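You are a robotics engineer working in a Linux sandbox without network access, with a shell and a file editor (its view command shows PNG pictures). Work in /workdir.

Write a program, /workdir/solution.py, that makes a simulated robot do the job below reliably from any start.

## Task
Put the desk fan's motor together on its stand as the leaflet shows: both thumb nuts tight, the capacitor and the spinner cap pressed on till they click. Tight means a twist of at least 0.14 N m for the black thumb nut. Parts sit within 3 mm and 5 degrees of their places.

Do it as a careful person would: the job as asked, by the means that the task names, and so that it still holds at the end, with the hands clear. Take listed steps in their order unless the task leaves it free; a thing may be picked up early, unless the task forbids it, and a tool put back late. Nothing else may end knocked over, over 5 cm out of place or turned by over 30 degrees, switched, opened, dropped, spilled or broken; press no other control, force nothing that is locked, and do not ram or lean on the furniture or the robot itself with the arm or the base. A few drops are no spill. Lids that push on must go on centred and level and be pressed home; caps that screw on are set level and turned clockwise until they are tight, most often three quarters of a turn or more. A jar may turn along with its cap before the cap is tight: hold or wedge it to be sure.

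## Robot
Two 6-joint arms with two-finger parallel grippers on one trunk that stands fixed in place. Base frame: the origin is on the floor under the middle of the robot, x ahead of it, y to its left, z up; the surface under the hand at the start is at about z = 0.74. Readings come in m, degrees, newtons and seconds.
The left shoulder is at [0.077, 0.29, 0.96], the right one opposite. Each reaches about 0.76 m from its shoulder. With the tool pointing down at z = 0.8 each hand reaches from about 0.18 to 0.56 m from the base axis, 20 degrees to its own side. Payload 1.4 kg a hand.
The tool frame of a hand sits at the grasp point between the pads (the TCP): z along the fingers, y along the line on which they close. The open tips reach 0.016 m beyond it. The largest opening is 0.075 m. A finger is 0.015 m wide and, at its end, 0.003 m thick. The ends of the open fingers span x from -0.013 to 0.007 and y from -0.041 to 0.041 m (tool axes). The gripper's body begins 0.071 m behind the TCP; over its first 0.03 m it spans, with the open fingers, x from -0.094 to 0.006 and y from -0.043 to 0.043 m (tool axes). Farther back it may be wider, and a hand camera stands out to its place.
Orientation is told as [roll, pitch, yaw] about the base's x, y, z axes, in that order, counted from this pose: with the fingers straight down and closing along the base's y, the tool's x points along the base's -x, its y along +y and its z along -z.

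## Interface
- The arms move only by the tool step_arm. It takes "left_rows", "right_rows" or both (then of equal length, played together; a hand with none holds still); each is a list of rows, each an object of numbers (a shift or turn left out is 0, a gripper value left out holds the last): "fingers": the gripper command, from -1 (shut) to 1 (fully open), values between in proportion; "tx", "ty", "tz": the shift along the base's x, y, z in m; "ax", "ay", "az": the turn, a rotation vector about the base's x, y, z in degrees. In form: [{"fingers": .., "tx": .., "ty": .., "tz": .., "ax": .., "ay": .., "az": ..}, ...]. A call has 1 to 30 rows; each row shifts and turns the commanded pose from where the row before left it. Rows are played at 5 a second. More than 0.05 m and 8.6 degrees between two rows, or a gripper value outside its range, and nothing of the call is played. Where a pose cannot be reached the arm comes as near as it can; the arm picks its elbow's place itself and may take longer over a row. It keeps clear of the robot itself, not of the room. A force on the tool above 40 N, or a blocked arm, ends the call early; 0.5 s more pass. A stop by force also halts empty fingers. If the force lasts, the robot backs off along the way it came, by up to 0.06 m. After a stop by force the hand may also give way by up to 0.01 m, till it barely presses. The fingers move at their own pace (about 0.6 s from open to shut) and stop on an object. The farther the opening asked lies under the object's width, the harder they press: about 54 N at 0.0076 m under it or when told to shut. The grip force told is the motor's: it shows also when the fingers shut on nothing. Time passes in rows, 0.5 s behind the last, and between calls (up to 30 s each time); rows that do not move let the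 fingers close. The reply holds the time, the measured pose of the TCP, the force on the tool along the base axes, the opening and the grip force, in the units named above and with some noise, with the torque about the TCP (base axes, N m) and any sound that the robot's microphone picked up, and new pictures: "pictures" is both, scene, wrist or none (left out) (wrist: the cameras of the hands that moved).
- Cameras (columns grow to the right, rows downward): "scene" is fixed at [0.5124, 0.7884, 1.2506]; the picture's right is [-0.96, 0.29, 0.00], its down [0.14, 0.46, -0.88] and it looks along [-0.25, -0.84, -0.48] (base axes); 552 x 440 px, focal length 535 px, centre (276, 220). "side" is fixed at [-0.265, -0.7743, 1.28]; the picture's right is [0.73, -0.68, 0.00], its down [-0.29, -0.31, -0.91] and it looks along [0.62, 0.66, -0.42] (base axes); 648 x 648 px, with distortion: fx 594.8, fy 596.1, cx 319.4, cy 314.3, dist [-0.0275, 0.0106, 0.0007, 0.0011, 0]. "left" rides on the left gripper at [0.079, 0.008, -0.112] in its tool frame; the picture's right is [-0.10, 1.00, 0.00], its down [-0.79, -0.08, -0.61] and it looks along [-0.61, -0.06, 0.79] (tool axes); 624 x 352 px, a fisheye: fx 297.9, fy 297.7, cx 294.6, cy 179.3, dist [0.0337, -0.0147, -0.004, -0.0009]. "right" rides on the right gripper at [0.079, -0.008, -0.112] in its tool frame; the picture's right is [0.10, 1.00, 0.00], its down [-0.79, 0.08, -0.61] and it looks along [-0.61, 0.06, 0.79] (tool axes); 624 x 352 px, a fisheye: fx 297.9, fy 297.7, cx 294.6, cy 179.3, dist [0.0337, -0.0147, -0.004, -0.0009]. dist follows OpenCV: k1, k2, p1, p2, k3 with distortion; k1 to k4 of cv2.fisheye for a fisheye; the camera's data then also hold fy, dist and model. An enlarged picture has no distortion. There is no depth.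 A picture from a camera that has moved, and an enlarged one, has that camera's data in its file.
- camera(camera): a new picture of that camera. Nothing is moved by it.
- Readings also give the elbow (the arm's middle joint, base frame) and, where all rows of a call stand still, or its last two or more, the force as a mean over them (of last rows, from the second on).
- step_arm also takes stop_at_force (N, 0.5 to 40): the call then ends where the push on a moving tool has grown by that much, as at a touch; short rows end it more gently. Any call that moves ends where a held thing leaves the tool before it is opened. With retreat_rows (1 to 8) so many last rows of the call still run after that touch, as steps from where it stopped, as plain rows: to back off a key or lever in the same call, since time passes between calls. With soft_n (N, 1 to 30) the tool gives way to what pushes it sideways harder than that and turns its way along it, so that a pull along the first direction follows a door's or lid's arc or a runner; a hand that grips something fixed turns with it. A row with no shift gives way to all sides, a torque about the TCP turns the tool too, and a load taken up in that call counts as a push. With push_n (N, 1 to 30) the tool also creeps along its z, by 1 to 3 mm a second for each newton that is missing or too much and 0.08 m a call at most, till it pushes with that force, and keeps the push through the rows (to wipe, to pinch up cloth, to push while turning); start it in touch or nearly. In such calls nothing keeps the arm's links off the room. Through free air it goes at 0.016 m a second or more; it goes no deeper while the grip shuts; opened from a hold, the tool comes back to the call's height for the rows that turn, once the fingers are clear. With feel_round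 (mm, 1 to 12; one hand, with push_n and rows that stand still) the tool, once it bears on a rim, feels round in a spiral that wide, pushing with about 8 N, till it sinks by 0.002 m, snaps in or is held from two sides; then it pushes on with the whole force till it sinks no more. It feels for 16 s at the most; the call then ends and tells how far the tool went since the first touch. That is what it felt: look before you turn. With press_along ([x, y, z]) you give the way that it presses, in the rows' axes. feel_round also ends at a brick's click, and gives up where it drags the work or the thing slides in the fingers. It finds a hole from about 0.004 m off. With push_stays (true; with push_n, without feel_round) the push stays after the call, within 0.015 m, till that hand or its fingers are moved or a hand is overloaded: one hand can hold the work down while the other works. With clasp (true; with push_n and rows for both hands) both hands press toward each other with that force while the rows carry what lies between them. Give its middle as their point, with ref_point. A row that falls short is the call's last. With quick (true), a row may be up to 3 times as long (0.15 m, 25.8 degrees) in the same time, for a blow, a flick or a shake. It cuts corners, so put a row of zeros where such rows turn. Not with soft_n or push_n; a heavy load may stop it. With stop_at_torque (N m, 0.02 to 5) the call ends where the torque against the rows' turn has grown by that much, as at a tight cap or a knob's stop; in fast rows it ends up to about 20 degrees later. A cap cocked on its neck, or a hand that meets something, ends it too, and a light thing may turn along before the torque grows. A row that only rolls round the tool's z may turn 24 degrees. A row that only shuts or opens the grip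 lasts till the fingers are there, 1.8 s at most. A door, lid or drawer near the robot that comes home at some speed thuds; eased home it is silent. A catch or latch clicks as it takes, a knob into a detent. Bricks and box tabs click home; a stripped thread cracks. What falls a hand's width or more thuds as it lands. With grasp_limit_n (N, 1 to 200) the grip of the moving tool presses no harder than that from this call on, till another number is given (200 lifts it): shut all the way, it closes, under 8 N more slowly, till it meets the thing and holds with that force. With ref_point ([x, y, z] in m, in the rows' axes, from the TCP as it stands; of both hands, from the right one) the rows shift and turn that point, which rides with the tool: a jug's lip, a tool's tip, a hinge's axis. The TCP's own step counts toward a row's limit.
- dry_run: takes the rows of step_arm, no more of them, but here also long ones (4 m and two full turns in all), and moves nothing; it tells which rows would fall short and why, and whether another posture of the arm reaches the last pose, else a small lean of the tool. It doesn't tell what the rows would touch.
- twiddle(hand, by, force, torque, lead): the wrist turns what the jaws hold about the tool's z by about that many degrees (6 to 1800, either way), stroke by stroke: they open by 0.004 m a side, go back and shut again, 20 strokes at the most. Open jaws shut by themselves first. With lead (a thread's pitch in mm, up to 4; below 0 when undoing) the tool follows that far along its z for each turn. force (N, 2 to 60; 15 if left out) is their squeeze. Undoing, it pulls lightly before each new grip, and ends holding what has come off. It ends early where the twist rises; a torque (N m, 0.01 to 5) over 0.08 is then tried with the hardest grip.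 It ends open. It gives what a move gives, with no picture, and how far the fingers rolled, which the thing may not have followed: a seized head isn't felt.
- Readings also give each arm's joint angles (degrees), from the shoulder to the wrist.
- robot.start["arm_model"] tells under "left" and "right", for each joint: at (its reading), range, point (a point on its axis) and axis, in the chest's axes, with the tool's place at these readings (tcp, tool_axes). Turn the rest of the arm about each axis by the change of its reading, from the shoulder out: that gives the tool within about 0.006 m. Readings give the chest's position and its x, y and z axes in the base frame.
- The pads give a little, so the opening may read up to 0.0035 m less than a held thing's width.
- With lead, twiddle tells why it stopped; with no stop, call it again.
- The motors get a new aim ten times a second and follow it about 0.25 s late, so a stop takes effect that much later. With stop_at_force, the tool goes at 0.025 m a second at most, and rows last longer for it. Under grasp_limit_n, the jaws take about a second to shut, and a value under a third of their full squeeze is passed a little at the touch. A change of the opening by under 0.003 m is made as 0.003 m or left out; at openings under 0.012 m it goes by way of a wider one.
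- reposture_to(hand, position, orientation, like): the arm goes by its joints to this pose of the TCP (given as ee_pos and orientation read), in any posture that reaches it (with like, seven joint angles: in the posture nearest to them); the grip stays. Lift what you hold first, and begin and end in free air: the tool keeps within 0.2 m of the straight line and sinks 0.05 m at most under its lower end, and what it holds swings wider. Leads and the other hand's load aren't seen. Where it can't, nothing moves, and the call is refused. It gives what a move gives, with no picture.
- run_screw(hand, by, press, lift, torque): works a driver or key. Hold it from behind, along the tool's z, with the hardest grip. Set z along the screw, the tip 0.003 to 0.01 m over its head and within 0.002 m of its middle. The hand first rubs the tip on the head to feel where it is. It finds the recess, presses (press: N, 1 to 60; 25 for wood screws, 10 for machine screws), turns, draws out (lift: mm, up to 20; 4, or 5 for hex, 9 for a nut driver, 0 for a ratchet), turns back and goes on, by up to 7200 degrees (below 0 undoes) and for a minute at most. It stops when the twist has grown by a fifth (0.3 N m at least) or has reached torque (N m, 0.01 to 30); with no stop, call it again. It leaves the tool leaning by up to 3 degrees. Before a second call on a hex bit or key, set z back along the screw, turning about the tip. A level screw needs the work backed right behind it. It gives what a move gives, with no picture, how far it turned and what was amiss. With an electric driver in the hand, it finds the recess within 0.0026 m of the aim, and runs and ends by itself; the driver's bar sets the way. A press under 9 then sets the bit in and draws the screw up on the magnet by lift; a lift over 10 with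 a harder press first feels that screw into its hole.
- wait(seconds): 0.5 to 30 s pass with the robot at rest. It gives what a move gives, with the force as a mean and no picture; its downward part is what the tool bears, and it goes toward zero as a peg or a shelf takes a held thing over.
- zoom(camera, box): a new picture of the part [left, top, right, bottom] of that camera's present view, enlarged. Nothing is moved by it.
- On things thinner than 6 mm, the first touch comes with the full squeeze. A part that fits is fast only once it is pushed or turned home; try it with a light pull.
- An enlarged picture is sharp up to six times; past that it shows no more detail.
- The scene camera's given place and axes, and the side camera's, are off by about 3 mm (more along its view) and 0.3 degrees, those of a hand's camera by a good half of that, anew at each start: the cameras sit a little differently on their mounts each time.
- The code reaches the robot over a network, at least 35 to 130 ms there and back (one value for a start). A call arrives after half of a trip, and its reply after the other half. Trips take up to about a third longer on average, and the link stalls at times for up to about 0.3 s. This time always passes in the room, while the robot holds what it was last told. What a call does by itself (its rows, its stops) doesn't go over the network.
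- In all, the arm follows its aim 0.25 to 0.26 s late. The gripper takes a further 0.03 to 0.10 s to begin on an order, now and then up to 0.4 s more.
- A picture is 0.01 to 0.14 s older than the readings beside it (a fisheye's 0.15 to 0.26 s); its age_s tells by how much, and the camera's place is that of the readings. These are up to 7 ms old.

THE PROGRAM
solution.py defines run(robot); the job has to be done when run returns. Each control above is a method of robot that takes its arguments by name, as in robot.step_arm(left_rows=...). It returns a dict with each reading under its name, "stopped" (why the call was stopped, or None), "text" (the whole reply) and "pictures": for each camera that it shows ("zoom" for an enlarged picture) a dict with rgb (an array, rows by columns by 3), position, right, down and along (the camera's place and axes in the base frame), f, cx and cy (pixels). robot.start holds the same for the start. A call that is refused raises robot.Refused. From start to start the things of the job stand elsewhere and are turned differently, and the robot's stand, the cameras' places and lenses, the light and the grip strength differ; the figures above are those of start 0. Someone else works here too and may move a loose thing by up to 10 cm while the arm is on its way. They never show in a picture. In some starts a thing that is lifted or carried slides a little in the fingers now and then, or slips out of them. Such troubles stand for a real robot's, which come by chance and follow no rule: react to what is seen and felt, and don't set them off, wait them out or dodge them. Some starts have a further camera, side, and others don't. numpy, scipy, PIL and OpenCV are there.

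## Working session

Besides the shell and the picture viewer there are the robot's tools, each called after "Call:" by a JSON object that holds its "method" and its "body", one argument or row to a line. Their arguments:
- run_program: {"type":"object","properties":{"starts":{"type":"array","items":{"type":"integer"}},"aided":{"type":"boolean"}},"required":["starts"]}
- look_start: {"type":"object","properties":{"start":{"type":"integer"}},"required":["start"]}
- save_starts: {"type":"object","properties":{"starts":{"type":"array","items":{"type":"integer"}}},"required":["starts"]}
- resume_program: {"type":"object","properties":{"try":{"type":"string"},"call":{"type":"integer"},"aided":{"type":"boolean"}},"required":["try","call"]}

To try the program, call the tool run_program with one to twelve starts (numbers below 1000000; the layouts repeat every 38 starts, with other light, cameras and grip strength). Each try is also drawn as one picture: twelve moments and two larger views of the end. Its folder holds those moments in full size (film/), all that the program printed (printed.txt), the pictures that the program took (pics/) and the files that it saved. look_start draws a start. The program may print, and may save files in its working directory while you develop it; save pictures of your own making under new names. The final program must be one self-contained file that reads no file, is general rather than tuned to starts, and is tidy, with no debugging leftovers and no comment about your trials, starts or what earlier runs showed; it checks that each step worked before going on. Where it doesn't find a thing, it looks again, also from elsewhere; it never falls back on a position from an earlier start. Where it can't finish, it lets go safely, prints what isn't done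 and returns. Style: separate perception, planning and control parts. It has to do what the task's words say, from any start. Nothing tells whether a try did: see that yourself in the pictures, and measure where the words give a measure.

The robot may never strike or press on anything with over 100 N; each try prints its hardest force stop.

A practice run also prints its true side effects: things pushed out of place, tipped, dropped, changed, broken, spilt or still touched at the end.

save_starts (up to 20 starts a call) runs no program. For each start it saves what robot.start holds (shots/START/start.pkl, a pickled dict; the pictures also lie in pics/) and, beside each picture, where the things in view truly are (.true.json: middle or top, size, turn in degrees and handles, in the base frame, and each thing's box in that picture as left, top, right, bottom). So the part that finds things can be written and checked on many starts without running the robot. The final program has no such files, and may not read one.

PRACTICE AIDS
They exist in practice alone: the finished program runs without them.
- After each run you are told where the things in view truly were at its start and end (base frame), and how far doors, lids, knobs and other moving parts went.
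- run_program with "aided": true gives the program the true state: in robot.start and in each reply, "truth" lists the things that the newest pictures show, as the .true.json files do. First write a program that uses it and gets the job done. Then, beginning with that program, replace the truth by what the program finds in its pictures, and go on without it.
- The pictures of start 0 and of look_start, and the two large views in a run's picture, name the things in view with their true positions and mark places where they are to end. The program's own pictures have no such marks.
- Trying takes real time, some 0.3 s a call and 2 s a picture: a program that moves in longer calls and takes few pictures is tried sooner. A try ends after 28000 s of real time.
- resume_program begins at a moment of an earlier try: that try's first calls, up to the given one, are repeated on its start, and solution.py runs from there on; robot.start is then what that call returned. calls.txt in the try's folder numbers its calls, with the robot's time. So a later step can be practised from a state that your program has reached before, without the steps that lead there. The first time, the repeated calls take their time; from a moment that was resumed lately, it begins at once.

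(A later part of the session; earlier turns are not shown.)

Call:
{"method": "run_program", "body": {
  "starts": [1,4,23,28,34,18,8,13,20,0],
  "aided": true
}}

```text
start 1: the program ran to its end; ended at 1174 s after 413 calls; force stops 0; side effects: none; picture: runs/035_start1/film.png
truly, at the start (base frame, m): blue motor stand middle [0.416, 0.084, 0.783], turned -57.0 degrees; bronze bush middle [0.504, 0.263, 0.756], turned 151.0 degrees; wound stator middle [0.348, -0.124, 0.763], turned -172.0 degrees; rotor with its shaft middle [0.476, 0.329, 0.804], turned -87.0 degrees; red fibre collar middle [0.472, 0.408, 0.746], turned -177.0 degrees; front motor shell middle [0.217, -0.286, 0.756], turned -113.0 degrees; teal fan blade middle [0.41, -0.279, 0.761], turned 8.0 degrees; black thumb nut middle [0.372, 0.392, 0.754], turned 28.0 degrees; black thumb nut middle [0.296, 0.317, 0.754], turned 108.0 degrees; yellow run capacitor middle [0.283, 0.284, 0.76], turned -87.0 degrees; white spinner cap middle [0.261, 0.425, 0.751], turned 88.0 degrees; small fan parts board middle [0.381, 0.325, 0.752], turned -87.0 degrees; large fan parts board middle [0.358, -0.235, 0.744], turned -90.0 degrees; fan motor leaflet middle [0.636, 0.003, 0.873], turned -92.0 degrees; red t-shirt middle [0.641, 0.339, 0.772], its own corners (two of the hem, then the upper outer ends) [[0.637, 0.418, 0.741], [0.645, 0.346, 0.741], [0.543, 0.29, 0.741], [0.718, 0.394, 0.741]], the middle of its top edge [0.619, 0.255, 0.745], 20% lying open
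truly, at the end (base frame, m): blue motor stand middle [0.416, 0.084, 0.783], turned -57.0 degrees; bronze bush middle [0.504, 0.263, 0.756], turned 151.0 degrees; wound stator middle [0.348, -0.124, 0.763], turned -172.0 degrees; rotor with its shaft middle [0.476, 0.329, 0.804], turned -87.0 degrees; red fibre collar middle [0.472, 0.408, 0.746], turned -177.0 degrees; front motor shell middle [0.217, -0.286, 0.756], turned -113.0 degrees; teal fan blade middle [0.41, -0.279, 0.761], turned 8.0 degrees; black thumb nut middle [0.372, 0.392, 0.754], turned 28.0 degrees; black thumb nut middle [0.296, 0.317, 0.754], turned 108.0 degrees; yellow run capacitor middle [0.283, 0.284, 0.76], turned -87.0 degrees; white spinner cap middle [0.261, 0.425, 0.751], turned 88.0 degrees; small fan parts board middle [0.381, 0.325, 0.752], turned -87.0 degrees; large fan parts board middle [0.358, -0.235, 0.744], turned -90.0 degrees; mug middle [0.02, -0.61, 0.847], turned 110.0 degrees; red t-shirt middle [0.641, 0.339, 0.772], its own corners (two of the hem, then the upper outer ends) [[0.637, 0.418, 0.741], [0.645, 0.346, 0.741], [0.543, 0.29, 0.741], [0.718, 0.394, 0.741]], the middle of its top edge [0.619, 0.255, 0.745], 20% lying open
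truly, parts that move: light switch rocker turns from -7 (shut) to 7 (open) degrees: 7 at the start, 7 to 7 on the way, 7 at the end
Setback: not to be found: rotor, collar, thumb nut, capacitor
Setback: not to be found: rotor, collar, capacitor, spinner cap
Setback: not to be found: rotor, collar, thumb nut, thumb nut, capacitor
Not done: bush, stator, rotor, collar, shell, thumb nut, thumb nut, capacitor, fan blade, spinner cap
calls 413 sim 1173.7 real 3009 cpu 718

start 4: the program ran to its end; ended at 190 s after 94 calls; force stops 0; side effects: none; picture: runs/035_start4/film.png
truly, at the start (base frame, m): blue motor stand middle [0.541, -0.004, 0.783], turned -84.0 degrees; bronze bush middle [0.485, 0.289, 0.756], turned 149.0 degrees; wound stator middle [0.4, -0.127, 0.765], turned 79.0 degrees; rotor with its shaft middle [0.605, 0.325, 0.804], turned -90.0 degrees; red fibre collar middle [0.575, 0.38, 0.753], turned 79.0 degrees; front motor shell middle [0.39, -0.313, 0.756], turned 30.0 degrees; teal fan blade middle [0.568, -0.304, 0.761], turned -177.0 degrees; black thumb nut middle [0.5, 0.377, 0.754], turned -17.0 degrees; black thumb nut middle [0.445, 0.243, 0.749], turned -179.0 degrees; yellow run capacitor middle [0.399, 0.316, 0.755], turned 10.0 degrees; white spinner cap middle [0.327, 0.398, 0.752], turned -2.0 degrees; large fan parts board middle [0.506, -0.213, 0.744], turned -93.0 degrees; small fan parts board middle [0.51, 0.325, 0.752], turned -90.0 degrees
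truly, at the end (base frame, m): blue motor stand middle [0.541, -0.004, 0.783], turned -84.0 degrees; bronze bush middle [0.485, 0.289, 0.756], turned 149.0 degrees; wound stator middle [0.4, -0.127, 0.765], turned 79.0 degrees; rotor with its shaft middle [0.605, 0.325, 0.804], turned -90.0 degrees; red fibre collar middle [0.575, 0.38, 0.753], turned 79.0 degrees; front motor shell middle [0.39, -0.313, 0.756], turned 30.0 degrees; teal fan blade middle [0.568, -0.304, 0.761], turned -177.0 degrees; black thumb nut middle [0.5, 0.377, 0.754], turned -17.0 degrees; black thumb nut middle [0.445, 0.243, 0.749], turned -179.0 degrees; yellow run capacitor middle [0.399, 0.316, 0.755], turned 10.0 degrees; white spinner cap middle [0.327, 0.398, 0.752], turned -2.0 degrees; mug middle [0.17, -0.61, 0.847], turned 110.0 degrees; small fan parts board middle [0.51, 0.325, 0.752], turned -90.0 degrees; green water bowl middle [0.08, -0.73, 0.828], turned 90.0 degrees; large fan parts board middle [0.506, -0.213, 0.744], turned -93.0 degrees
truly, parts that move: top chest drawer slides from 0 (shut) to 313 (open) mm: 0 at the start, 0 to 0 on the way, 0 at the end
Setback: the stand or a board is not to be found
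Setback: the stand or a board is not to be found
Setback: the stand or a board is not to be found
Not done: bush, stator, rotor, collar, shell, thumb nut, thumb nut, capacitor, fan blade, spinner cap
calls 94 sim 189.9 real 394 cpu 41

start 23: the program ran to its end; ended at 1102 s after 371 calls; force stops 0; side effects: none; picture: runs/035_start23/film.png
truly, at the start (base frame, m): blue motor stand middle [0.582, -0.006, 0.783], turned 106.0 degrees; bronze bush middle [0.655, 0.352, 0.748], turned -117.0 degrees; wound stator middle [0.475, -0.142, 0.763], turned -80.0 degrees; rotor with its shaft middle [0.605, 0.275, 0.804], turned -90.0 degrees; red fibre collar middle [0.551, 0.227, 0.753], turned 26.0 degrees; front motor shell middle [0.338, -0.299, 0.755], turned 1.0 degrees; teal fan blade middle [0.48, -0.287, 0.761], turned -91.0 degrees; black thumb nut middle [0.348, 0.358, 0.746], turned 66.0 degrees; black thumb nut middle [0.472, 0.269, 0.754], turned 132.0 degrees; yellow run capacitor middle [0.381, 0.264, 0.755], turned 180.0 degrees; white spinner cap middle [0.397, 0.305, 0.758], turned 20.0 degrees; mug middle [0.17, -0.66, 0.847], turned 110.0 degrees; small fan parts board middle [0.51, 0.275, 0.752], turned -90.0 degrees; large fan parts board middle [0.487, -0.25, 0.744], turned -91.0 degrees; green water bowl middle [0.08, -0.78, 0.828], turned 90.0 degrees
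truly, at the end (base frame, m): blue motor stand middle [0.582, -0.006, 0.783], turned 106.0 degrees; bronze bush middle [0.655, 0.352, 0.748], turned -117.0 degrees; wound stator middle [0.475, -0.142, 0.763], turned -80.0 degrees; rotor with its shaft middle [0.605, 0.275, 0.804], turned -90.0 degrees; red fibre collar middle [0.551, 0.227, 0.753], turned 26.0 degrees; front motor shell middle [0.338, -0.299, 0.755], turned 1.0 degrees; teal fan blade middle [0.48, -0.287, 0.761], turned -91.0 degrees; black thumb nut middle [0.348, 0.358, 0.746], turned 66.0 degrees; black thumb nut middle [0.472, 0.269, 0.754], turned 132.0 degrees; yellow run capacitor middle [0.381, 0.264, 0.755], turned 180.0 degrees; white spinner cap middle [0.397, 0.305, 0.758], turned 20.0 degrees; mug middle [0.17, -0.66, 0.847], turned 110.0 degrees; large fan parts board middle [0.487, -0.25, 0.744], turned -91.0 degrees; small fan parts board middle [0.51, 0.275, 0.752], turned -90.0 degrees; green water bowl middle [0.08, -0.78, 0.828], turned 90.0 degrees
Setback: not to be found: bush, thumb nut, capacitor, spinner cap
Setback: not to be found: bush, rotor, thumb nut, thumb nut, capacitor
Setback: no clear way
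Not done: bush, stator, rotor, collar, shell, thumb nut, thumb nut, capacitor, fan blade, spinner cap
calls 371 sim 1102.3 real 2578 cpu 563

start 28: the program ran to its end; ended at 1078 s after 581 calls; force stops 0; side effects: none; picture: runs/035_start28/film.png
truly, at the start (base frame, m): blue motor stand middle [0.559, -0.078, 0.783], turned -90.0 degrees; bronze bush middle [0.623, 0.24, 0.756], turned 80.0 degrees; wound stator middle [0.426, -0.31, 0.765], turned -92.0 degrees; rotor with its shaft middle [0.605, 0.175, 0.804], turned -90.0 degrees; red fibre collar middle [0.55, 0.089, 0.746], turned -4.0 degrees; front motor shell middle [0.435, -0.461, 0.755], turned -98.0 degrees; teal fan blade middle [0.569, -0.372, 0.761], turned -92.0 degrees; black thumb nut middle [0.447, 0.255, 0.746], turned 28.0 degrees; black thumb nut middle [0.397, 0.111, 0.754], turned 42.0 degrees; yellow run capacitor middle [0.46, 0.108, 0.755], turned -90.0 degrees; white spinner cap middle [0.406, 0.232, 0.758], turned -91.0 degrees; large fan parts board middle [0.525, -0.362, 0.744], turned -92.0 degrees; small fan parts board middle [0.51, 0.175, 0.752], turned -90.0 degrees
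truly, at the end (base frame, m): blue motor stand middle [0.446, -0.015, 0.783], turned -91.0 degrees; bronze bush middle [0.446, -0.003, 0.766], turned 73.0 degrees; wound stator middle [0.446, -0.003, 0.786], turned -1.0 degrees; rotor with its shaft middle [0.446, -0.003, 0.814], turned 36.0 degrees; red fibre collar middle [0.446, -0.003, 0.8], turned 177.0 degrees; front motor shell middle [0.446, -0.003, 0.805], turned -91.0 degrees; teal fan blade middle [0.569, -0.372, 0.761], turned -92.0 degrees; black thumb nut middle [0.471, -0.028, 0.817], turned -163.0 degrees; black thumb nut middle [0.397, 0.111, 0.754], turned 42.0 degrees; yellow run capacitor middle [0.46, 0.108, 0.755], turned -93.0 degrees; white spinner cap middle [0.406, 0.232, 0.758], turned -91.0 degrees; large fan parts board middle [0.525, -0.362, 0.744], turned -92.0 degrees; mug middle [0.17, -0.76, 0.847], turned 110.0 degrees; small fan parts board middle [0.51, 0.175, 0.752], turned -90.0 degrees
truly, parts that move: light switch rocker turns from -7 (shut) to 7 (open) degrees: 7 at the start, 7 to 7 on the way, 7 at the end
Setback: something is in the way
Setback: something is in the way
Setback: it has shifted in the fingers
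Setback: something is in the way
Setback: something is in the way
Setback: something is in the way
Setback: something is in the way
Setback: something is in the way
Setback: the fingers have missed the nut
Setback: something is in the way
Setback: the arm was stopped
Setback: the arm was stopped
Setback: something is in the way
Setback: the arm was stopped
Not done: thumb nut, thumb nut, capacitor, fan blade, spinner cap
calls 581 sim 1078.1 real 2672 cpu 290

start 34: the program ran to its end; ended at 1171 s after 413 calls; force stops 0; side effects: none; picture: runs/035_start34/film.png
truly, at the start (base frame, m): blue motor stand middle [0.444, -0.017, 0.783], turned 10.0 degrees; bronze bush middle [0.404, 0.336, 0.756], turned -173.0 degrees; wound stator middle [0.263, -0.186, 0.765], turned 70.0 degrees; rotor with its shaft middle [0.455, 0.275, 0.804], turned -90.0 degrees; red fibre collar middle [0.492, 0.226, 0.753], turned -60.0 degrees; front motor shell middle [0.261, -0.329, 0.758], turned 107.0 degrees; teal fan blade middle [0.424, -0.31, 0.761], turned -164.0 degrees; black thumb nut middle [0.207, 0.339, 0.746], turned 147.0 degrees; black thumb nut middle [0.295, 0.274, 0.754], turned -77.0 degrees; yellow run capacitor middle [0.26, 0.239, 0.76], turned -90.0 degrees; white spinner cap middle [0.187, 0.305, 0.751], turned 40.0 degrees; large fan parts board middle [0.352, -0.263, 0.744], turned -87.0 degrees; small fan parts board middle [0.36, 0.275, 0.752], turned -90.0 degrees; fan motor leaflet middle [0.651, -0.049, 0.873], turned -90.0 degrees; steel test chassis middle [0.53, 0.15, 1.391], turned -90.0 degrees; red t-shirt middle [0.641, 0.289, 0.772], its own corners (two of the hem, then the upper outer ends) [[0.637, 0.368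, 0.741], [0.645, 0.296, 0.741], [0.543, 0.24, 0.741], [0.718, 0.344, 0.741]], the middle of its top edge [0.619, 0.205, 0.745], 20% lying open
truly, at the end (base frame, m): blue motor stand middle [0.444, -0.017, 0.783], turned 10.0 degrees; bronze bush middle [0.404, 0.336, 0.756], turned -173.0 degrees; wound stator middle [0.263, -0.186, 0.765], turned 70.0 degrees; rotor with its shaft middle [0.455, 0.275, 0.804], turned -90.0 degrees; red fibre collar middle [0.492, 0.226, 0.753], turned -60.0 degrees; front motor shell middle [0.261, -0.329, 0.758], turned 107.0 degrees; teal fan blade middle [0.424, -0.31, 0.761], turned -164.0 degrees; black thumb nut middle [0.207, 0.339, 0.746], turned 147.0 degrees; black thumb nut middle [0.295, 0.274, 0.754], turned -77.0 degrees; yellow run capacitor middle [0.26, 0.239, 0.76], turned -90.0 degrees; white spinner cap middle [0.187, 0.305, 0.751], turned 40.0 degrees; small fan parts board middle [0.36, 0.275, 0.752], turned -90.0 degrees; large fan parts board middle [0.352, -0.263, 0.744], turned -87.0 degrees; mug middle [0.02, -0.66, 0.847], turned 110.0 degrees; red t-shirt middle [0.641, 0.289, 0.772], its own corners (two of the hem, then the upper outer ends) [[0.637, 0.368, 0.741], [0.645, 0.296, 0.741], [0.543, 0.24, 0.741], [0.718, 0.344, 0.741]], the middle of its top edge [0.619, 0.205, 0.745], 20% lying open
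truly, parts that move: light switch rocker turns from -7 (shut) to 7 (open) degrees: 7 at the start, 7 to 7 on the way, 7 at the end
Setback: not to be found: bush, rotor, thumb nut, thumb nut, spinner cap
Setback: not to be found: bush, rotor, thumb nut, capacitor, spinner cap
Setback: not to be found: bush, rotor, collar, thumb nut, thumb nut, capacitor, spinner cap
Not done: bush, stator, rotor, collar, shell, thumb nut, thumb nut, capacitor, fan blade, spinner cap
calls 413 sim 1170.7 real 2613 cpu 508

start 18: the program ran to its end; ended at 1005 s after 377 calls; force stops 0; side effects: none; picture: runs/035_start18/film.png
truly, at the start (base frame, m): blue motor stand middle [0.512, 0.033, 0.783], turned -17.0 degrees; bronze bush middle [0.61, 0.302, 0.747], turned -93.0 degrees; wound stator middle [0.374, -0.116, 0.765], turned -73.0 degrees; rotor with its shaft middle [0.555, 0.325, 0.804], turned -90.0 degrees; red fibre collar middle [0.493, 0.247, 0.745], turned -143.0 degrees; front motor shell middle [0.335, -0.306, 0.755], turned -178.0 degrees; teal fan blade middle [0.457, -0.27, 0.761], turned -85.0 degrees; black thumb nut middle [0.368, 0.404, 0.748], turned -83.0 degrees; black thumb nut middle [0.405, 0.328, 0.754], turned 92.0 degrees; yellow run capacitor middle [0.414, 0.256, 0.755], turned -102.0 degrees; white spinner cap middle [0.467, 0.366, 0.758], turned -161.0 degrees; large fan parts board middle [0.475, -0.197, 0.744], turned -87.0 degrees; small fan parts board middle [0.46, 0.325, 0.752], turned -90.0 degrees
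truly, at the end (base frame, m): blue motor stand middle [0.512, 0.033, 0.783], turned -17.0 degrees; bronze bush middle [0.61, 0.302, 0.747], turned -93.0 degrees; wound stator middle [0.374, -0.116, 0.765], turned -73.0 degrees; rotor with its shaft middle [0.555, 0.325, 0.804], turned -90.0 degrees; red fibre collar middle [0.493, 0.247, 0.745], turned -143.0 degrees; front motor shell middle [0.335, -0.306, 0.755], turned -178.0 degrees; teal fan blade middle [0.457, -0.27, 0.761], turned -85.0 degrees; black thumb nut middle [0.368, 0.404, 0.748], turned -83.0 degrees; black thumb nut middle [0.405, 0.328, 0.754], turned 92.0 degrees; yellow run capacitor middle [0.414, 0.256, 0.755], turned -102.0 degrees; white spinner cap middle [0.467, 0.366, 0.758], turned -161.0 degrees; mug middle [0.12, -0.61, 0.847], turned 110.0 degrees; small fan parts board middle [0.46, 0.325, 0.752], turned -90.0 degrees; large fan parts board middle [0.475, -0.197, 0.744], turned -87.0 degrees; green water bowl middle [0.03, -0.73, 0.828], turned 90.0 degrees
Setback: not to be found: bush, rotor, thumb nut, thumb nut, capacitor
Setback: not to be found: rotor, collar, capacitor, spinner cap
Setback: not to be found: bush, rotor, thumb nut, thumb nut, spinner cap
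Not done: bush, stator, rotor, collar, shell, thumb nut, thumb nut, capacitor, fan blade, spinner cap
calls 377 sim 1005.2 real 2373 cpu 474

start 8: the program ran to its end; ended at 940 s after 345 calls; force stops 0; side effects: none; picture: runs/035_start8/film.png
truly, at the start (base frame, m): blue motor stand middle [0.33, -0.15, 0.783], turned 149.0 degrees; bronze bush middle [0.471, 0.14, 0.756], turned -76.0 degrees; wound stator middle [0.406, -0.301, 0.765], turned -97.0 degrees; rotor with its shaft middle [0.461, 0.182, 0.804], turned -89.0 degrees; red fibre collar middle [0.376, 0.114, 0.753], turned -141.0 degrees; front motor shell middle [0.22, -0.373, 0.755], turned 93.0 degrees; teal fan blade middle [0.414, -0.443, 0.761], turned 84.0 degrees; black thumb nut middle [0.311, 0.265, 0.749], turned -8.0 degrees; black thumb nut middle [0.331, 0.145, 0.754], turned -89.0 degrees; yellow run capacitor middle [0.284, 0.177, 0.755], turned -20.0 degrees; white spinner cap middle [0.218, 0.247, 0.754], turned 132.0 degrees; large fan parts board middle [0.374, -0.376, 0.744], turned -88.0 degrees; small fan parts board middle [0.366, 0.181, 0.752], turned -89.0 degrees; fan motor leaflet middle [0.648, -0.187, 0.873], turned -90.0 degrees
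truly, at the end (base frame, m): blue motor stand middle [0.33, -0.15, 0.783], turned 149.0 degrees; bronze bush middle [0.471, 0.14, 0.756], turned -76.0 degrees; wound stator middle [0.406, -0.301, 0.765], turned -97.0 degrees; rotor with its shaft middle [0.461, 0.182, 0.804], turned -89.0 degrees; red fibre collar middle [0.376, 0.114, 0.753], turned -141.0 degrees; front motor shell middle [0.22, -0.373, 0.755], turned 93.0 degrees; teal fan blade middle [0.414, -0.443, 0.761], turned 84.0 degrees; black thumb nut middle [0.311, 0.265, 0.749], turned -8.0 degrees; black thumb nut middle [0.331, 0.145, 0.754], turned -89.0 degrees; yellow run capacitor middle [0.284, 0.177, 0.755], turned -20.0 degrees; white spinner cap middle [0.218, 0.247, 0.754], turned 132.0 degrees; large fan parts board middle [0.374, -0.376, 0.744], turned -88.0 degrees; small fan parts board middle [0.366, 0.181, 0.752], turned -89.0 degrees; mug middle [0.02, -0.76, 0.847], turned 110.0 degrees
truly, parts that move: light switch rocker turns from -7 (shut) to 7 (open) degrees: 7 at the start, 7 to 7 on the way, 7 at the end
Setback: not to be found: thumb nut, spinner cap
Setback: not to be found: capacitor, spinner cap
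Setback: not to be found: thumb nut, spinner cap
Not done: bush, stator, rotor, collar, shell, thumb nut, thumb nut, capacitor, fan blade, spinner cap
calls 345 sim 940.2 real 2276 cpu 449

start 13: the program ran to its end; ended at 1124 s after 387 calls; force stops 0; side effects: none; picture: runs/035_start13/film.png
truly, at the start (base frame, m): blue motor stand middle [0.536, -0.018, 0.783], turned -119.0 degrees; bronze bush middle [0.635, 0.325, 0.756], turned -70.0 degrees; wound stator middle [0.422, -0.205, 0.765], turned 73.0 degrees; rotor with its shaft middle [0.61, 0.273, 0.804], turned -90.0 degrees; red fibre collar middle [0.631, 0.214, 0.753], turned -124.0 degrees; front motor shell middle [0.371, -0.293, 0.755], turned 176.0 degrees; teal fan blade middle [0.56, -0.316, 0.761], turned -98.0 degrees; black thumb nut middle [0.48, 0.309, 0.754], turned -90.0 degrees; black thumb nut middle [0.48, 0.237, 0.754], turned -90.0 degrees; yellow run capacitor middle [0.386, 0.242, 0.755], turned -170.0 degrees; white spinner cap middle [0.432, 0.341, 0.758], turned -84.0 degrees; small fan parts board middle [0.515, 0.273, 0.752], turned -90.0 degrees; large fan parts board middle [0.516, -0.302, 0.744], turned -98.0 degrees
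truly, at the end (base frame, m): blue motor stand middle [0.536, -0.018, 0.783], turned -119.0 degrees; bronze bush middle [0.635, 0.325, 0.756], turned -70.0 degrees; wound stator middle [0.422, -0.205, 0.765], turned 73.0 degrees; rotor with its shaft middle [0.61, 0.273, 0.804], turned -90.0 degrees; red fibre collar middle [0.631, 0.214, 0.753], turned -124.0 degrees; front motor shell middle [0.371, -0.293, 0.755], turned 176.0 degrees; teal fan blade middle [0.56, -0.316, 0.761], turned -98.0 degrees; black thumb nut middle [0.48, 0.309, 0.754], turned -90.0 degrees; black thumb nut middle [0.48, 0.237, 0.754], turned -90.0 degrees; yellow run capacitor middle [0.386, 0.242, 0.755], turned -170.0 degrees; white spinner cap middle [0.432, 0.341, 0.758], turned -84.0 degrees; mug middle [0.17, -0.66, 0.847], turned 110.0 degrees; large fan parts board middle [0.516, -0.302, 0.744], turned -98.0 degrees; small fan parts board middle [0.515, 0.273, 0.752], turned -90.0 degrees; insulating tape middle [-0.03, -0.62, 0.809], turned 90.0 degrees; green water bowl middle [0.08, -0.78, 0.828], turned 90.0 degrees
  return _methods._mean(a, axis=axis, dtype=dtype,
  ret = ret.dtype.type(ret / rcount)
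Setback: not to be found: bush, rotor, thumb nut, thumb nut, capacitor
Setback: no clear way
Setback: not to be found: bush, rotor, collar, thumb nut, capacitor
Not done: bush, stator, rotor, collar, shell, thumb nut, thumb nut, capacitor, fan blade, spinner cap
calls 387 sim 1123.5 real 2845 cpu 682

start 20: the program ran to its end; ended at 1605 s after 526 calls; force stops 0; side effects: none; picture: runs/035_start20/film.png
truly, at the start (base frame, m): blue motor stand middle [0.431, 0.042, 0.783], turned -175.0 degrees; bronze bush middle [0.51, 0.293, 0.747], turned -87.0 degrees; wound stator middle [0.249, -0.098, 0.761], turned 168.0 degrees; rotor with its shaft middle [0.455, 0.325, 0.804], turned -90.0 degrees; red fibre collar middle [0.48, 0.383, 0.753], turned 119.0 degrees; front motor shell middle [0.209, -0.287, 0.755], turned 176.0 degrees; teal fan blade middle [0.401, -0.319, 0.761], turned -144.0 degrees; black thumb nut middle [0.325, 0.361, 0.754], turned -90.0 degrees; black thumb nut middle [0.216, 0.31, 0.748], turned -131.0 degrees; yellow run capacitor middle [0.216, 0.264, 0.753], turned -180.0 degrees; white spinner cap middle [0.316, 0.407, 0.754], turned 66.0 degrees; small fan parts board middle [0.36, 0.325, 0.752], turned -90.0 degrees; large fan parts board middle [0.36, -0.22, 0.744], turned -90.0 degrees; fan motor leaflet middle [0.622, -0.025, 0.873], turned -90.0 degrees; red t-shirt middle [0.641, 0.339, 0.772], its own corners (two of the hem, then the upper outer ends) [[0.637, 0.418, 0.741], [0.645, 0.346, 0.741], [0.543, 0.29, 0.741], [0.718, 0.394, 0.741]], the middle of its top edge [0.619, 0.255, 0.745], 20% lying open
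truly, at the end (base frame, m): blue motor stand middle [0.431, 0.042, 0.783], turned -175.0 degrees; bronze bush middle [0.51, 0.293, 0.747], turned -87.0 degrees; wound stator middle [0.249, -0.098, 0.761], turned 168.0 degrees; rotor with its shaft middle [0.455, 0.325, 0.804], turned -90.0 degrees; red fibre collar middle [0.48, 0.383, 0.753], turned 119.0 degrees; front motor shell middle [0.209, -0.287, 0.755], turned 176.0 degrees; teal fan blade middle [0.401, -0.319, 0.761], turned -144.0 degrees; black thumb nut middle [0.325, 0.361, 0.754], turned -90.0 degrees; black thumb nut middle [0.216, 0.31, 0.748], turned -131.0 degrees; yellow run capacitor middle [0.216, 0.264, 0.753], turned -180.0 degrees; white spinner cap middle [0.316, 0.407, 0.754], turned 66.0 degrees; small fan parts board middle [0.36, 0.325, 0.752], turned -90.0 degrees; large fan parts board middle [0.36, -0.22, 0.744], turned -90.0 degrees; mug middle [0.02, -0.61, 0.847], turned 110.0 degrees; red t-shirt middle [0.641, 0.339, 0.772], its own corners (two of the hem, then the upper outer ends) [[0.637, 0.418, 0.741], [0.645, 0.346, 0.741], [0.543, 0.29, 0.741], [0.718, 0.394, 0.741]], the middle of its top edge [0.619, 0.255, 0.745], 20% lying open
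truly, parts that move: light switch rocker turns from -7 (shut) to 7 (open) degrees: 7 at the start, 7 to 7 on the way, 7 at the end
Setback: not to be found: bush, rotor, collar, thumb nut, capacitor, spinner cap
Setback: not to be found: bush, rotor, collar, thumb nut
Setback: not to be found: rotor, collar, thumb nut, thumb nut, spinner cap
Not done: bush, stator, rotor, collar, shell, thumb nut, thumb nut, capacitor, fan blade, spinner cap
calls 526 sim 1605.2 real 3764 cpu 979

start 0: the program ran to its end; ended at 1078 s after 385 calls; force stops 0; side effects: none; picture: runs/035_start0/film.png
truly, at the start (base frame, m): blue motor stand middle [0.4, -0.017, 0.783], turned 69.0 degrees; bronze bush middle [0.361, 0.157, 0.756], turned 90.0 degrees; wound stator middle [0.252, -0.223, 0.763], turned 100.0 degrees; rotor with its shaft middle [0.455, 0.225, 0.804], turned -90.0 degrees; red fibre collar middle [0.433, 0.322, 0.746], turned -2.0 degrees; front motor shell middle [0.2, -0.393, 0.755], turned -174.0 degrees; teal fan blade middle [0.427, -0.38, 0.761], turned 163.0 degrees; black thumb nut middle [0.373, 0.288, 0.754], turned 81.0 degrees; black thumb nut middle [0.325, 0.189, 0.754], turned -90.0 degrees; yellow run capacitor middle [0.26, 0.189, 0.76], turned -90.0 degrees; white spinner cap middle [0.224, 0.306, 0.754], turned 163.0 degrees; small fan parts board middle [0.36, 0.225, 0.752], turned -90.0 degrees; large fan parts board middle [0.365, -0.339, 0.744], turned -94.0 degrees; fan motor leaflet middle [0.651, -0.118, 0.873], turned -91.0 degrees; red t-shirt middle [0.641, 0.239, 0.772], its own corners (two of the hem, then the upper outer ends) [[0.637, 0.318, 0.741], [0.645, 0.246, 0.741], [0.543, 0.19, 0.741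], [0.718, 0.294, 0.741]], the middle of its top edge [0.619, 0.155, 0.745], 20% lying open; steel test chassis middle [0.53, 0.1, 1.391], turned -90.0 degrees
truly, at the end (base frame, m): blue motor stand middle [0.4, -0.017, 0.783], turned 69.0 degrees; bronze bush middle [0.361, 0.157, 0.756], turned 90.0 degrees; wound stator middle [0.252, -0.223, 0.763], turned 100.0 degrees; rotor with its shaft middle [0.455, 0.225, 0.804], turned -90.0 degrees; red fibre collar middle [0.433, 0.322, 0.746], turned -2.0 degrees; front motor shell middle [0.2, -0.393, 0.755], turned -174.0 degrees; teal fan blade middle [0.427, -0.38, 0.761], turned 163.0 degrees; black thumb nut middle [0.373, 0.288, 0.754], turned 81.0 degrees; black thumb nut middle [0.325, 0.189, 0.754], turned -90.0 degrees; yellow run capacitor middle [0.26, 0.189, 0.76], turned -90.0 degrees; white spinner cap middle [0.224, 0.306, 0.754], turned 163.0 degrees; large fan parts board middle [0.365, -0.339, 0.744], turned -94.0 degrees; small fan parts board middle [0.36, 0.225, 0.752], turned -90.0 degrees; mug middle [0.02, -0.71, 0.847], turned 110.0 degrees
truly, parts that move: light switch rocker turns from -7 (shut) to 7 (open) degrees: 7 at the start, 7 to 7 on the way, 7 at the end
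Setback: not to be found: bush, collar, thumb nut, capacitor, spinner cap
Setback: not to be found: collar, capacitor, spinner cap
Setback: not to be found: capacitor
Not done: bush, stator, rotor, collar, shell, thumb nut, thumb nut, capacitor, fan blade, spinner cap
calls 385 sim 1078.4 real 2505 cpu 492
```

```bash
cd /workdir; grep -v "step " runs/035_start0/dev.txt | cut -c1-210 | sed -n 1,62p
```

```text
[0 0] >survey
[1 0] sightings stand []
[1 0] sightings large board []
[1 0] sightings small board []
[2 0] sightings stand [('0.53', [400.0, -9.0]), ('0.26', [405.0, -380.0])]
[3 0] identify stand score 0.64 share 0.93 tilt 3 [402.26  -1.12 791.09] t 4.0
[3 0] FOUND stand [394.54 -19.88 784.28] tilt 0 ['TRUE [0.4, -0.017, 0.783] yaw 69.0 tilt 0 z [0.74, 0.826]']
[3 0] sightings large board [('0.48', [364.0, -347.0])]
[3 0] identify large board score 0.70 share 0.65 tilt 2 [ 355.56 -342.89  739.7 ] t 1.1
[3 0] FOUND large board [ 353.3  -340.79  744.01] tilt 0 ['TRUE [0.365, -0.339, 0.744] yaw -94.0 tilt 0 z [0.74, 0.748]']
[3 0] sightings small board [('0.75', [356.0, 226.0])]
[3 0] identify small board score 0.81 share 1.00 tilt 1 [356.72 224.61 743.26] t 1.0
[3 0] FOUND small board [356.63 223.25 744.02] tilt 0 ['TRUE [0.36, 0.225, 0.752] yaw -90.0 tilt 0 z [0.74, 0.764]']
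[3 0] >gaze [ 413.01 -341.03  744.01] 0.3 ()
[5 15] <gaze right cpu 0.2
[6 15] match large board score 0.69 share 0.66 inn [ 0.33 -4.06 -1.03 -0.14 -0.11  0.1 ] sd [9.34 4.77 1.97 0.36 0.57 0.31] chi 2 t 1.0
[6 15] sightings fan blade [('0.84', [419.0, -391.0]), ('0.21', [445.0, -496.0]), ('0.21', [314.0, -374.0])]
[7 15] identify fan blade score 0.86 share 0.99 tilt 1 [ 419.09 -392.92  761.24] t 3.9
[7 15] FOUND fan blade [ 423.45 -384.88  761.14] tilt 1 ['TRUE [0.427, -0.38, 0.761] yaw 163.0 tilt 0 z [0.748, 0.774]']
[7 15] sightings shell [('0.50', [191.0, -396.0])]
[8 15] identify shell score 0.65 share 1.00 tilt 8 [ 184.24 -395.08  757.08] t 5.5
[8 15] FOUND shell [ 184.24 -395.08  757.08] tilt 8 ['TRUE [0.2, -0.393, 0.755] yaw -174.0 tilt 9 z [0.74, 0.77]']
[8 15] sightings stator []
[8 15] >gaze [ 293.01 -341.03  744.01] 0.3 ([ 123.03 -144.41 -981.84])
[9 31] <gaze right cpu 0.2
[10 31] match stand score 0.53 share 0.99 inn [-0.25 -3.65 -6.15 -0.48  0.42 -0.05] sd [2.85 2.51 3.11 0.4  0.49 0.22] chi 5 t 1.3
[10 31] match small board score 0.83 share 0.25 inn [-0.08  0.16  1.11  0.06  0.07  0.01] sd [1.23 1.54 1.39 0.19 0.38 0.33] chi 1 t 0.6
[10 31] match large board score 0.68 share 0.55 inn [ 0.02 -2.38  0.53  0.04 -0.01 -0.04] sd [1.31 1.2  1.16 0.16 0.36 0.22] chi 5 t 0.8
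[10 31] sightings stator [('0.47', [514.0, 62.0]), ('0.28', [239.0, -238.0])]
[11 31] identify stator score 0.83 share 0.87 tilt 15 [ 238.06 -226.58  763.91] t 4.2
[11 31] >gaze [513.91  62.22 757.  ] 0.225 ([ 229.15  457.39 -859.24])
[13 46] <gaze left cpu 1.0
[14 46] sightings stator []
[14 46] >gaze [ 238.76 -237.94  757.  ] 0.225 ([ 433.89 -280.92 -856.05])
[16 54] <gaze right cpu 0.3
[17 54] match stand score 0.47 share 0.55 inn [ 0.14  0.09 -0.2  -0.14  0.01  0.09] sd [1.44 1.45 1.25 0.22 0.25 0.21] chi 0 t 1.7
[17 54] match large board score 0.72 share 0.53 inn [-0.03 -0.53 -0.26  0.06 -0.01 -0.32] sd [1.43 1.42 1.04 0.23 0.25 0.2 ] chi 2 t 0.8
[17 54] sightings stator [('0.46', [239.0, -223.0]), ('0.28', [333.0, 50.0])]
[18 54] identify stator score 0.83 share 1.00 tilt 15 [ 238.43 -227.64  764.27] t 4.6
[18 54] FOUND stator [ 238.43 -227.64  764.27] tilt 15 ['TRUE [0.252, -0.223, 0.763] yaw 100.0 tilt 15 z [0.737, 0.79]']
[18 54] >gaze [410.04 220.38 744.05] 0.3 ()
[20 69] <gaze left cpu 0.3
[21 69] sightings rotor []
[21 69] sightings capacitor []
[21 69] sightings spinner cap []
[21 69] sightings thumb nut []
[21 69] sightings thumb nut []
[21 69] sightings bush []
[21 69] sightings collar []
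[21 69] >gaze [290.04 220.38 744.05] 0.3 ([ 159.92  112.37 -980.71])
[22 75] <gaze left cpu 0.2
[23 75] sightings rotor []
[23 75] sightings capacitor []
[23 75] sightings spinner cap []
[23 75] sightings thumb nut []
[23 75] sightings thumb nut []
[23 75] sightings bush []
[23 75] sightings collar []
[23 75] >gaze [466.63 273.25 740.  ] 0.28 ()
[24 78] <gaze left cpu 0.2
[25 78] sightings rotor []
[25 78] sightings capacitor []
```

```bash
cd /workdir && wc -l src/*.py && cat src/15_things.py
```

```text
   147 src/00_head.py
   156 src/10_solid.py
   145 src/15_things.py
   218 src/20_fit.py
   102 src/25_find.py
   150 src/30_kin.py
   186 src/35_world.py
   257 src/40_eyes.py
   417 src/50_plan.py
   200 src/60_arm.py
   202 src/65_seat.py
   306 src/70_job.py
  2486 total


def corner_spots(half=25.5):
    return list(itertools.product((half, -half), repeat=2))


def stand_shape():
    """The stand, seen from the motor's axis on the table; x points to the capacitor's clip."""
    solids = [rounded_box((-60, 85), (-55, 55), (2, 14), 2.7), slab(31.05, 4.7, 14, 17.45),
              cylinder(12, 17.45, 24.9, bore=7.9, count=48)]
    solids += [cylinder(5.15, 17.45, 37, x, y) for x, y in corner_spots()]
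    tip = [(2.4 * np.cos(a), 84.2 + 2.4 * np.sin(a)) for a in np.radians([0, 20, 40, 60, 80])]
    for s in (1, -1):
        solids += [lathe([(2.4, 37)] + tip, 25.5 * s, 25.5 * s, count=24),
                   box((29.4 * s, 31.1 * s), (-21, 21), (17.45, 23.5)),
                   box((-21, 21), (29.4 * s, 31.1 * s), (17.45, 23.5)),
                   box((49.4, 71), (19 * s, 21.85 * s), (14, 20.7)),
                   box((49.4, 52.3), (9.1 * s, 19 * s), (14, 20.7)),
                   box((68.1, 71), (9.1 * s, 19 * s), (14, 20.7))]
    return Shape(solids)


def stator_shape():
    holes = [(x, y, 3.1) for x, y in corner_spots()] + [(0, 0, 18.25)]
    return Shape([slab(31, 5.2, 0, 18, holes=holes), cylinder(27, 18, 26, bore=19, weight=0),
                  cylinder(27, -8, 0, bore=19, weight=0)])


def rotor_shape():
    return Shape([lathe([(3, 0), (3.95, 1), (3.95, 16.2)], weight=0.3),
                  lathe([(15.95, 16.2), (17.15, 17.4), (17.15, 33), (15.95, 34.2)], count=48),
                  lathe([(3.98, 34.2), (3.98, 68), (2.97, 69)]), lathe([(2.97, 69), (2.97, 104), (2, 105)])])


def cap_shape():
    dome = [(12.08 * np.cos(a), 12.1 + 10.05 * np.sin(a)) for a in np.radians([0, 8, 20, 32, 45, 58, 72, 86])]
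    return Shape([cylinder(12.1, 0, 12.1, bore=3.3), lathe(dome)])


def shell_shape():
    vents = [(19 * np.cos(a), 19 * np.sin(a), 3.87) for a in np.radians(np.arange(22.5, 360, 45))]
    solids = [slab(31, 5, 13, 16, holes=[(x, y, 3.1) for x, y in corner_spots()] + vents + [(0, 0, 4.3)]),
              cylinder(9, 16, 21, bore=4.3)]
    solids += [cylinder(5.4, 0, 13, x, y, bore=3.1, weight=0.5) for x, y in corner_spots()]
    for s in (1, -1):
        solids += [box((29.2 * s, 31 * s), (-21, 21), (4, 13), weight=0.5),
                   box((-21, 21), (29.2 * s, 31 * s), (4, 13), weight=0.5)]
    return Shape(solids)


def blade_shape():
    rim = np.array([(16.3, 7.4, 14.9), (32, 18.3, 14.9), (42.4, 29.3, 15.1), (49.3, 34.2, 15.2), (57.8, 36.2, 15.4),
                    (69.5, 33.1, 15.3), (86.3, 11.7, 10.8), (84, -19.3, 6.1), (65, -41.1, 2.8), (51.6, -45.4, 2.8),
                    (40.4, -44, 2.6), (32.7, -39.2, 2.5), (25.9, -31.8, 2.5), (13.9, -11.6, 2.6)])
    return Shape([cylinder(18.05, 0, 25.9, bore=3.25, count=48)]
                 + [Solid(rim @ yawed(a).T, weight=0.15, sheet=True) for a in (0, 120, 240)])


def finger_solids(side, gap):
    """A finger in the tool's frame: its tip, its shank, and its foot with the heel."""
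    def section(z, back, inner, front_outer, back_outer):
        corners = [(6.7, inner), (6.7, front_outer), (back, inner), (back, back_outer)]
        return [(x, side * (gap / MM / 2 + y), z) for x, y in corners]

    end = [(x, side * (gap / MM / 2 + y), 16) for x in (-3.3, 5.5) for y in (0.7, 2.0)]
    knee, root = section(-13.2, -31, 0.8, 7.6, 4.1), section(-56, -68, 3, 25.7, 8)
    heel = [(x, side * (gap / MM / 2 + y), z) for x, z in ((-52, -33), (-97, -51)) for y in (3, 12)]
    solids = [Solid(end + section(15, -4.3, 0.5, 2.6, 1.5) + knee, spacing=1.0), Solid(knee + root, spacing=3),
              Solid(root + heel + section(-71, -97, 3, 25.7, 14), weight=0, spacing=6)]
    for solid in solids[:2]:
        solid.edges[np.min(np.abs(solid.edges[:, 2:3] / MM - (-13.2, -56)), axis=1) < 0.01, 12] = 0
    return solids


@functools.lru_cache(maxsize=None)
def hand_of_gap(millimetres):
    body = [box((-97, 9), (-48, 48), (-105, -69), weight=0, spacing=10),
            cylinder(33, -143, -105, -44, weight=0, spacing=12, count=12),
            cylinder(92, -275, -143, -44, weight=0, spacing=20, count=12),
            box((-15, 80), (-14, 14), (-135, -112), weight=0, spacing=10)]
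    fingers = finger_solids(1, millimetres * MM) + finger_solids(-1, millimetres * MM)
    shape = Shape(fingers + body)
    shape.sharp[:] = False
    return shape


def hand_shape(gap):
    """The hand in the tool's frame, without its camera."""
    return hand_of_gap(round(gap / MM * 2) / 2)


PAD = np.array([1, 0, 10]) * MM
CAMERA_BODY = Shape([lathe([(12, -146), (22, -132), (22, -116), (12, -102)], 88, 0, count=8, weight=0, spacing=8)])
ROBOT_SHELF = Shape([box((-100, 150), (-420, 420), (835, 890), weight=0, spacing=10)])

UNKNOWN_TABLE = Shape([ramp([(150, 740), (150, 865), (900, 865), (900, 740)], -700, 500),
                       ramp([(520, 865), (580, 1020), (900, 1020), (900, 865)], -700, 500)], 50 * MM)
LEAFLET = Shape([ramp([(0, 740), (100, 1015), (300, 1015), (300, 740)], -590, -90)], 50 * MM)
CLOTH = Shape([ramp([(170, 740), (178, 775), (265, 860), (450, 860), (450, 740)], -90, 250)], 50 * MM)
SOCKET = Shape([cylinder(12, 0, 17, weight=0, count=12)])


class Kind:
    """A kind of thing. Lengths come in mm.

    fold: how many turns about its z look alike (0: it is round). two_way: it is the same upside down.
    seats: where it belongs on the stand. mouth: how far over a seat it begins to engage.
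    widths: across x, y and, if it may be taken by its ends, z. holds: the heights at which the pads may take it.
    """

    def __init__(self, name, colours, shape, fold, two_way=False, seats=(), mouth=0, widths=(), holds=(), weight=0.1):
        self.name, self.colours, self.shape = name, colours, shape
        self.fold, self.two_way, self.weight = fold, two_way, weight
        self.seats = [pose(np.array(seat) * MM) for seat in seats]
        self.mouth, self.widths, self.holds = mouth * MM, np.array(widths) * MM, np.array(holds) * MM
        self.middle = shape.centre if fold == 1 else shape.centre * UP
        self.flip = pose(2 * self.middle * UP, about((0, 1, 0), 180))
        self.alike = pose(rotation=turns(UP, np.linspace(0, 2 * np.pi, fold or 36, endpoint=False)))
        if two_way:
            self.alike = np.concatenate([self.alike, self.alike @ self.flip])
        self.tumbles = len(widths) == 3
        self.sides = [about((0, 1, 0), 90)] * (self.tumbles or not fold) + [about((1, 0, 0), 90)] * bool(self.tumbles and fold)


STAND = Kind("stand", ["blue"], stand_shape(), 1, widths=(62, 62), holds=(21,), weight=0)
BUSH = Kind("bush", ["bronze"], Shape([cylinder(7.15, 0, 16.2, bore=4.3, count=48)]), 0, True,
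            seats=[(0, 0, 18)], mouth=7, widths=(14, 14, 16), holds=(13, 11, 8))
STATOR = Kind("stator", ["bronze", "black", "grey"], stator_shape(), 4, True,
              seats=[(0, 0, 37)], mouth=49.5, widths=(62, 62), holds=(8, 11), weight=2.3)
ROTOR = Kind("rotor", ["grey", "white"], rotor_shape(), 0,
             seats=[(0, 0, 22)], mouth=25, widths=(8, 8), holds=(56, 62), weight=1.5)
COLLAR = Kind("collar", ["red"], Shape([cylinder(7.06, 0, 11.1, bore=4.35, count=48)]), 0, True,
              seats=[(0, 0, 56.2)], mouth=71, widths=(14, 14, 11), holds=(5.5, 7.5))
SHELL = Kind("shell", ["white", "grey"], shell_shape(), 4,
             seats=[(0, 0, 55)], mouth=59, widths=(62, 62), holds=(8, 11), weight=0.4)
NUT = Kind("thumb nut", ["black"], Shape([cylinder(9.9, 3, 13.1, bore=2.9, count=48), cylinder(6, 0, 3, bore=2.9)]), 0,
           seats=[(25.5, 25.5, 71), (-25.5, -25.5, 71)], mouth=15.5, widths=(20, 20, 13), holds=(8, 10))
CAPACITOR = Kind("capacitor", ["yellow"], Shape([rounded_box((-7, 7), (-18, 18), (0, 25), 1.6)]), 2,
                 seats=[(60.2, 0, 14)], mouth=7, widths=(14, 36, 25), holds=(16, 12.5))
BLADE = Kind("fan blade", ["teal"], blade_shape(), 3,
             seats=[(0, 0, 90.5)], mouth=36.5, widths=(36, 36), holds=(20.5, 22), weight=0.3)
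CAP = Kind("spinner cap", ["white"], cap_shape(), 0, seats=[(0, 0, 117)], mouth=10, widths=(24, 24, 21), holds=(7, 9))
STAND_TOP = Shape(STAND.shape.solids[1:])
SMALL_BOARD = Kind("small board", ["pale blue"], Shape([box((-135, 135), (-70, 70), (0, 8), spacing=3)], 8 * MM), 2)
LARGE_BOARD = Kind("large board", ["dark wood"], Shape([box((-145, 145), (-100, 100), (0, 8), spacing=3)], 8 * MM), 2)
```

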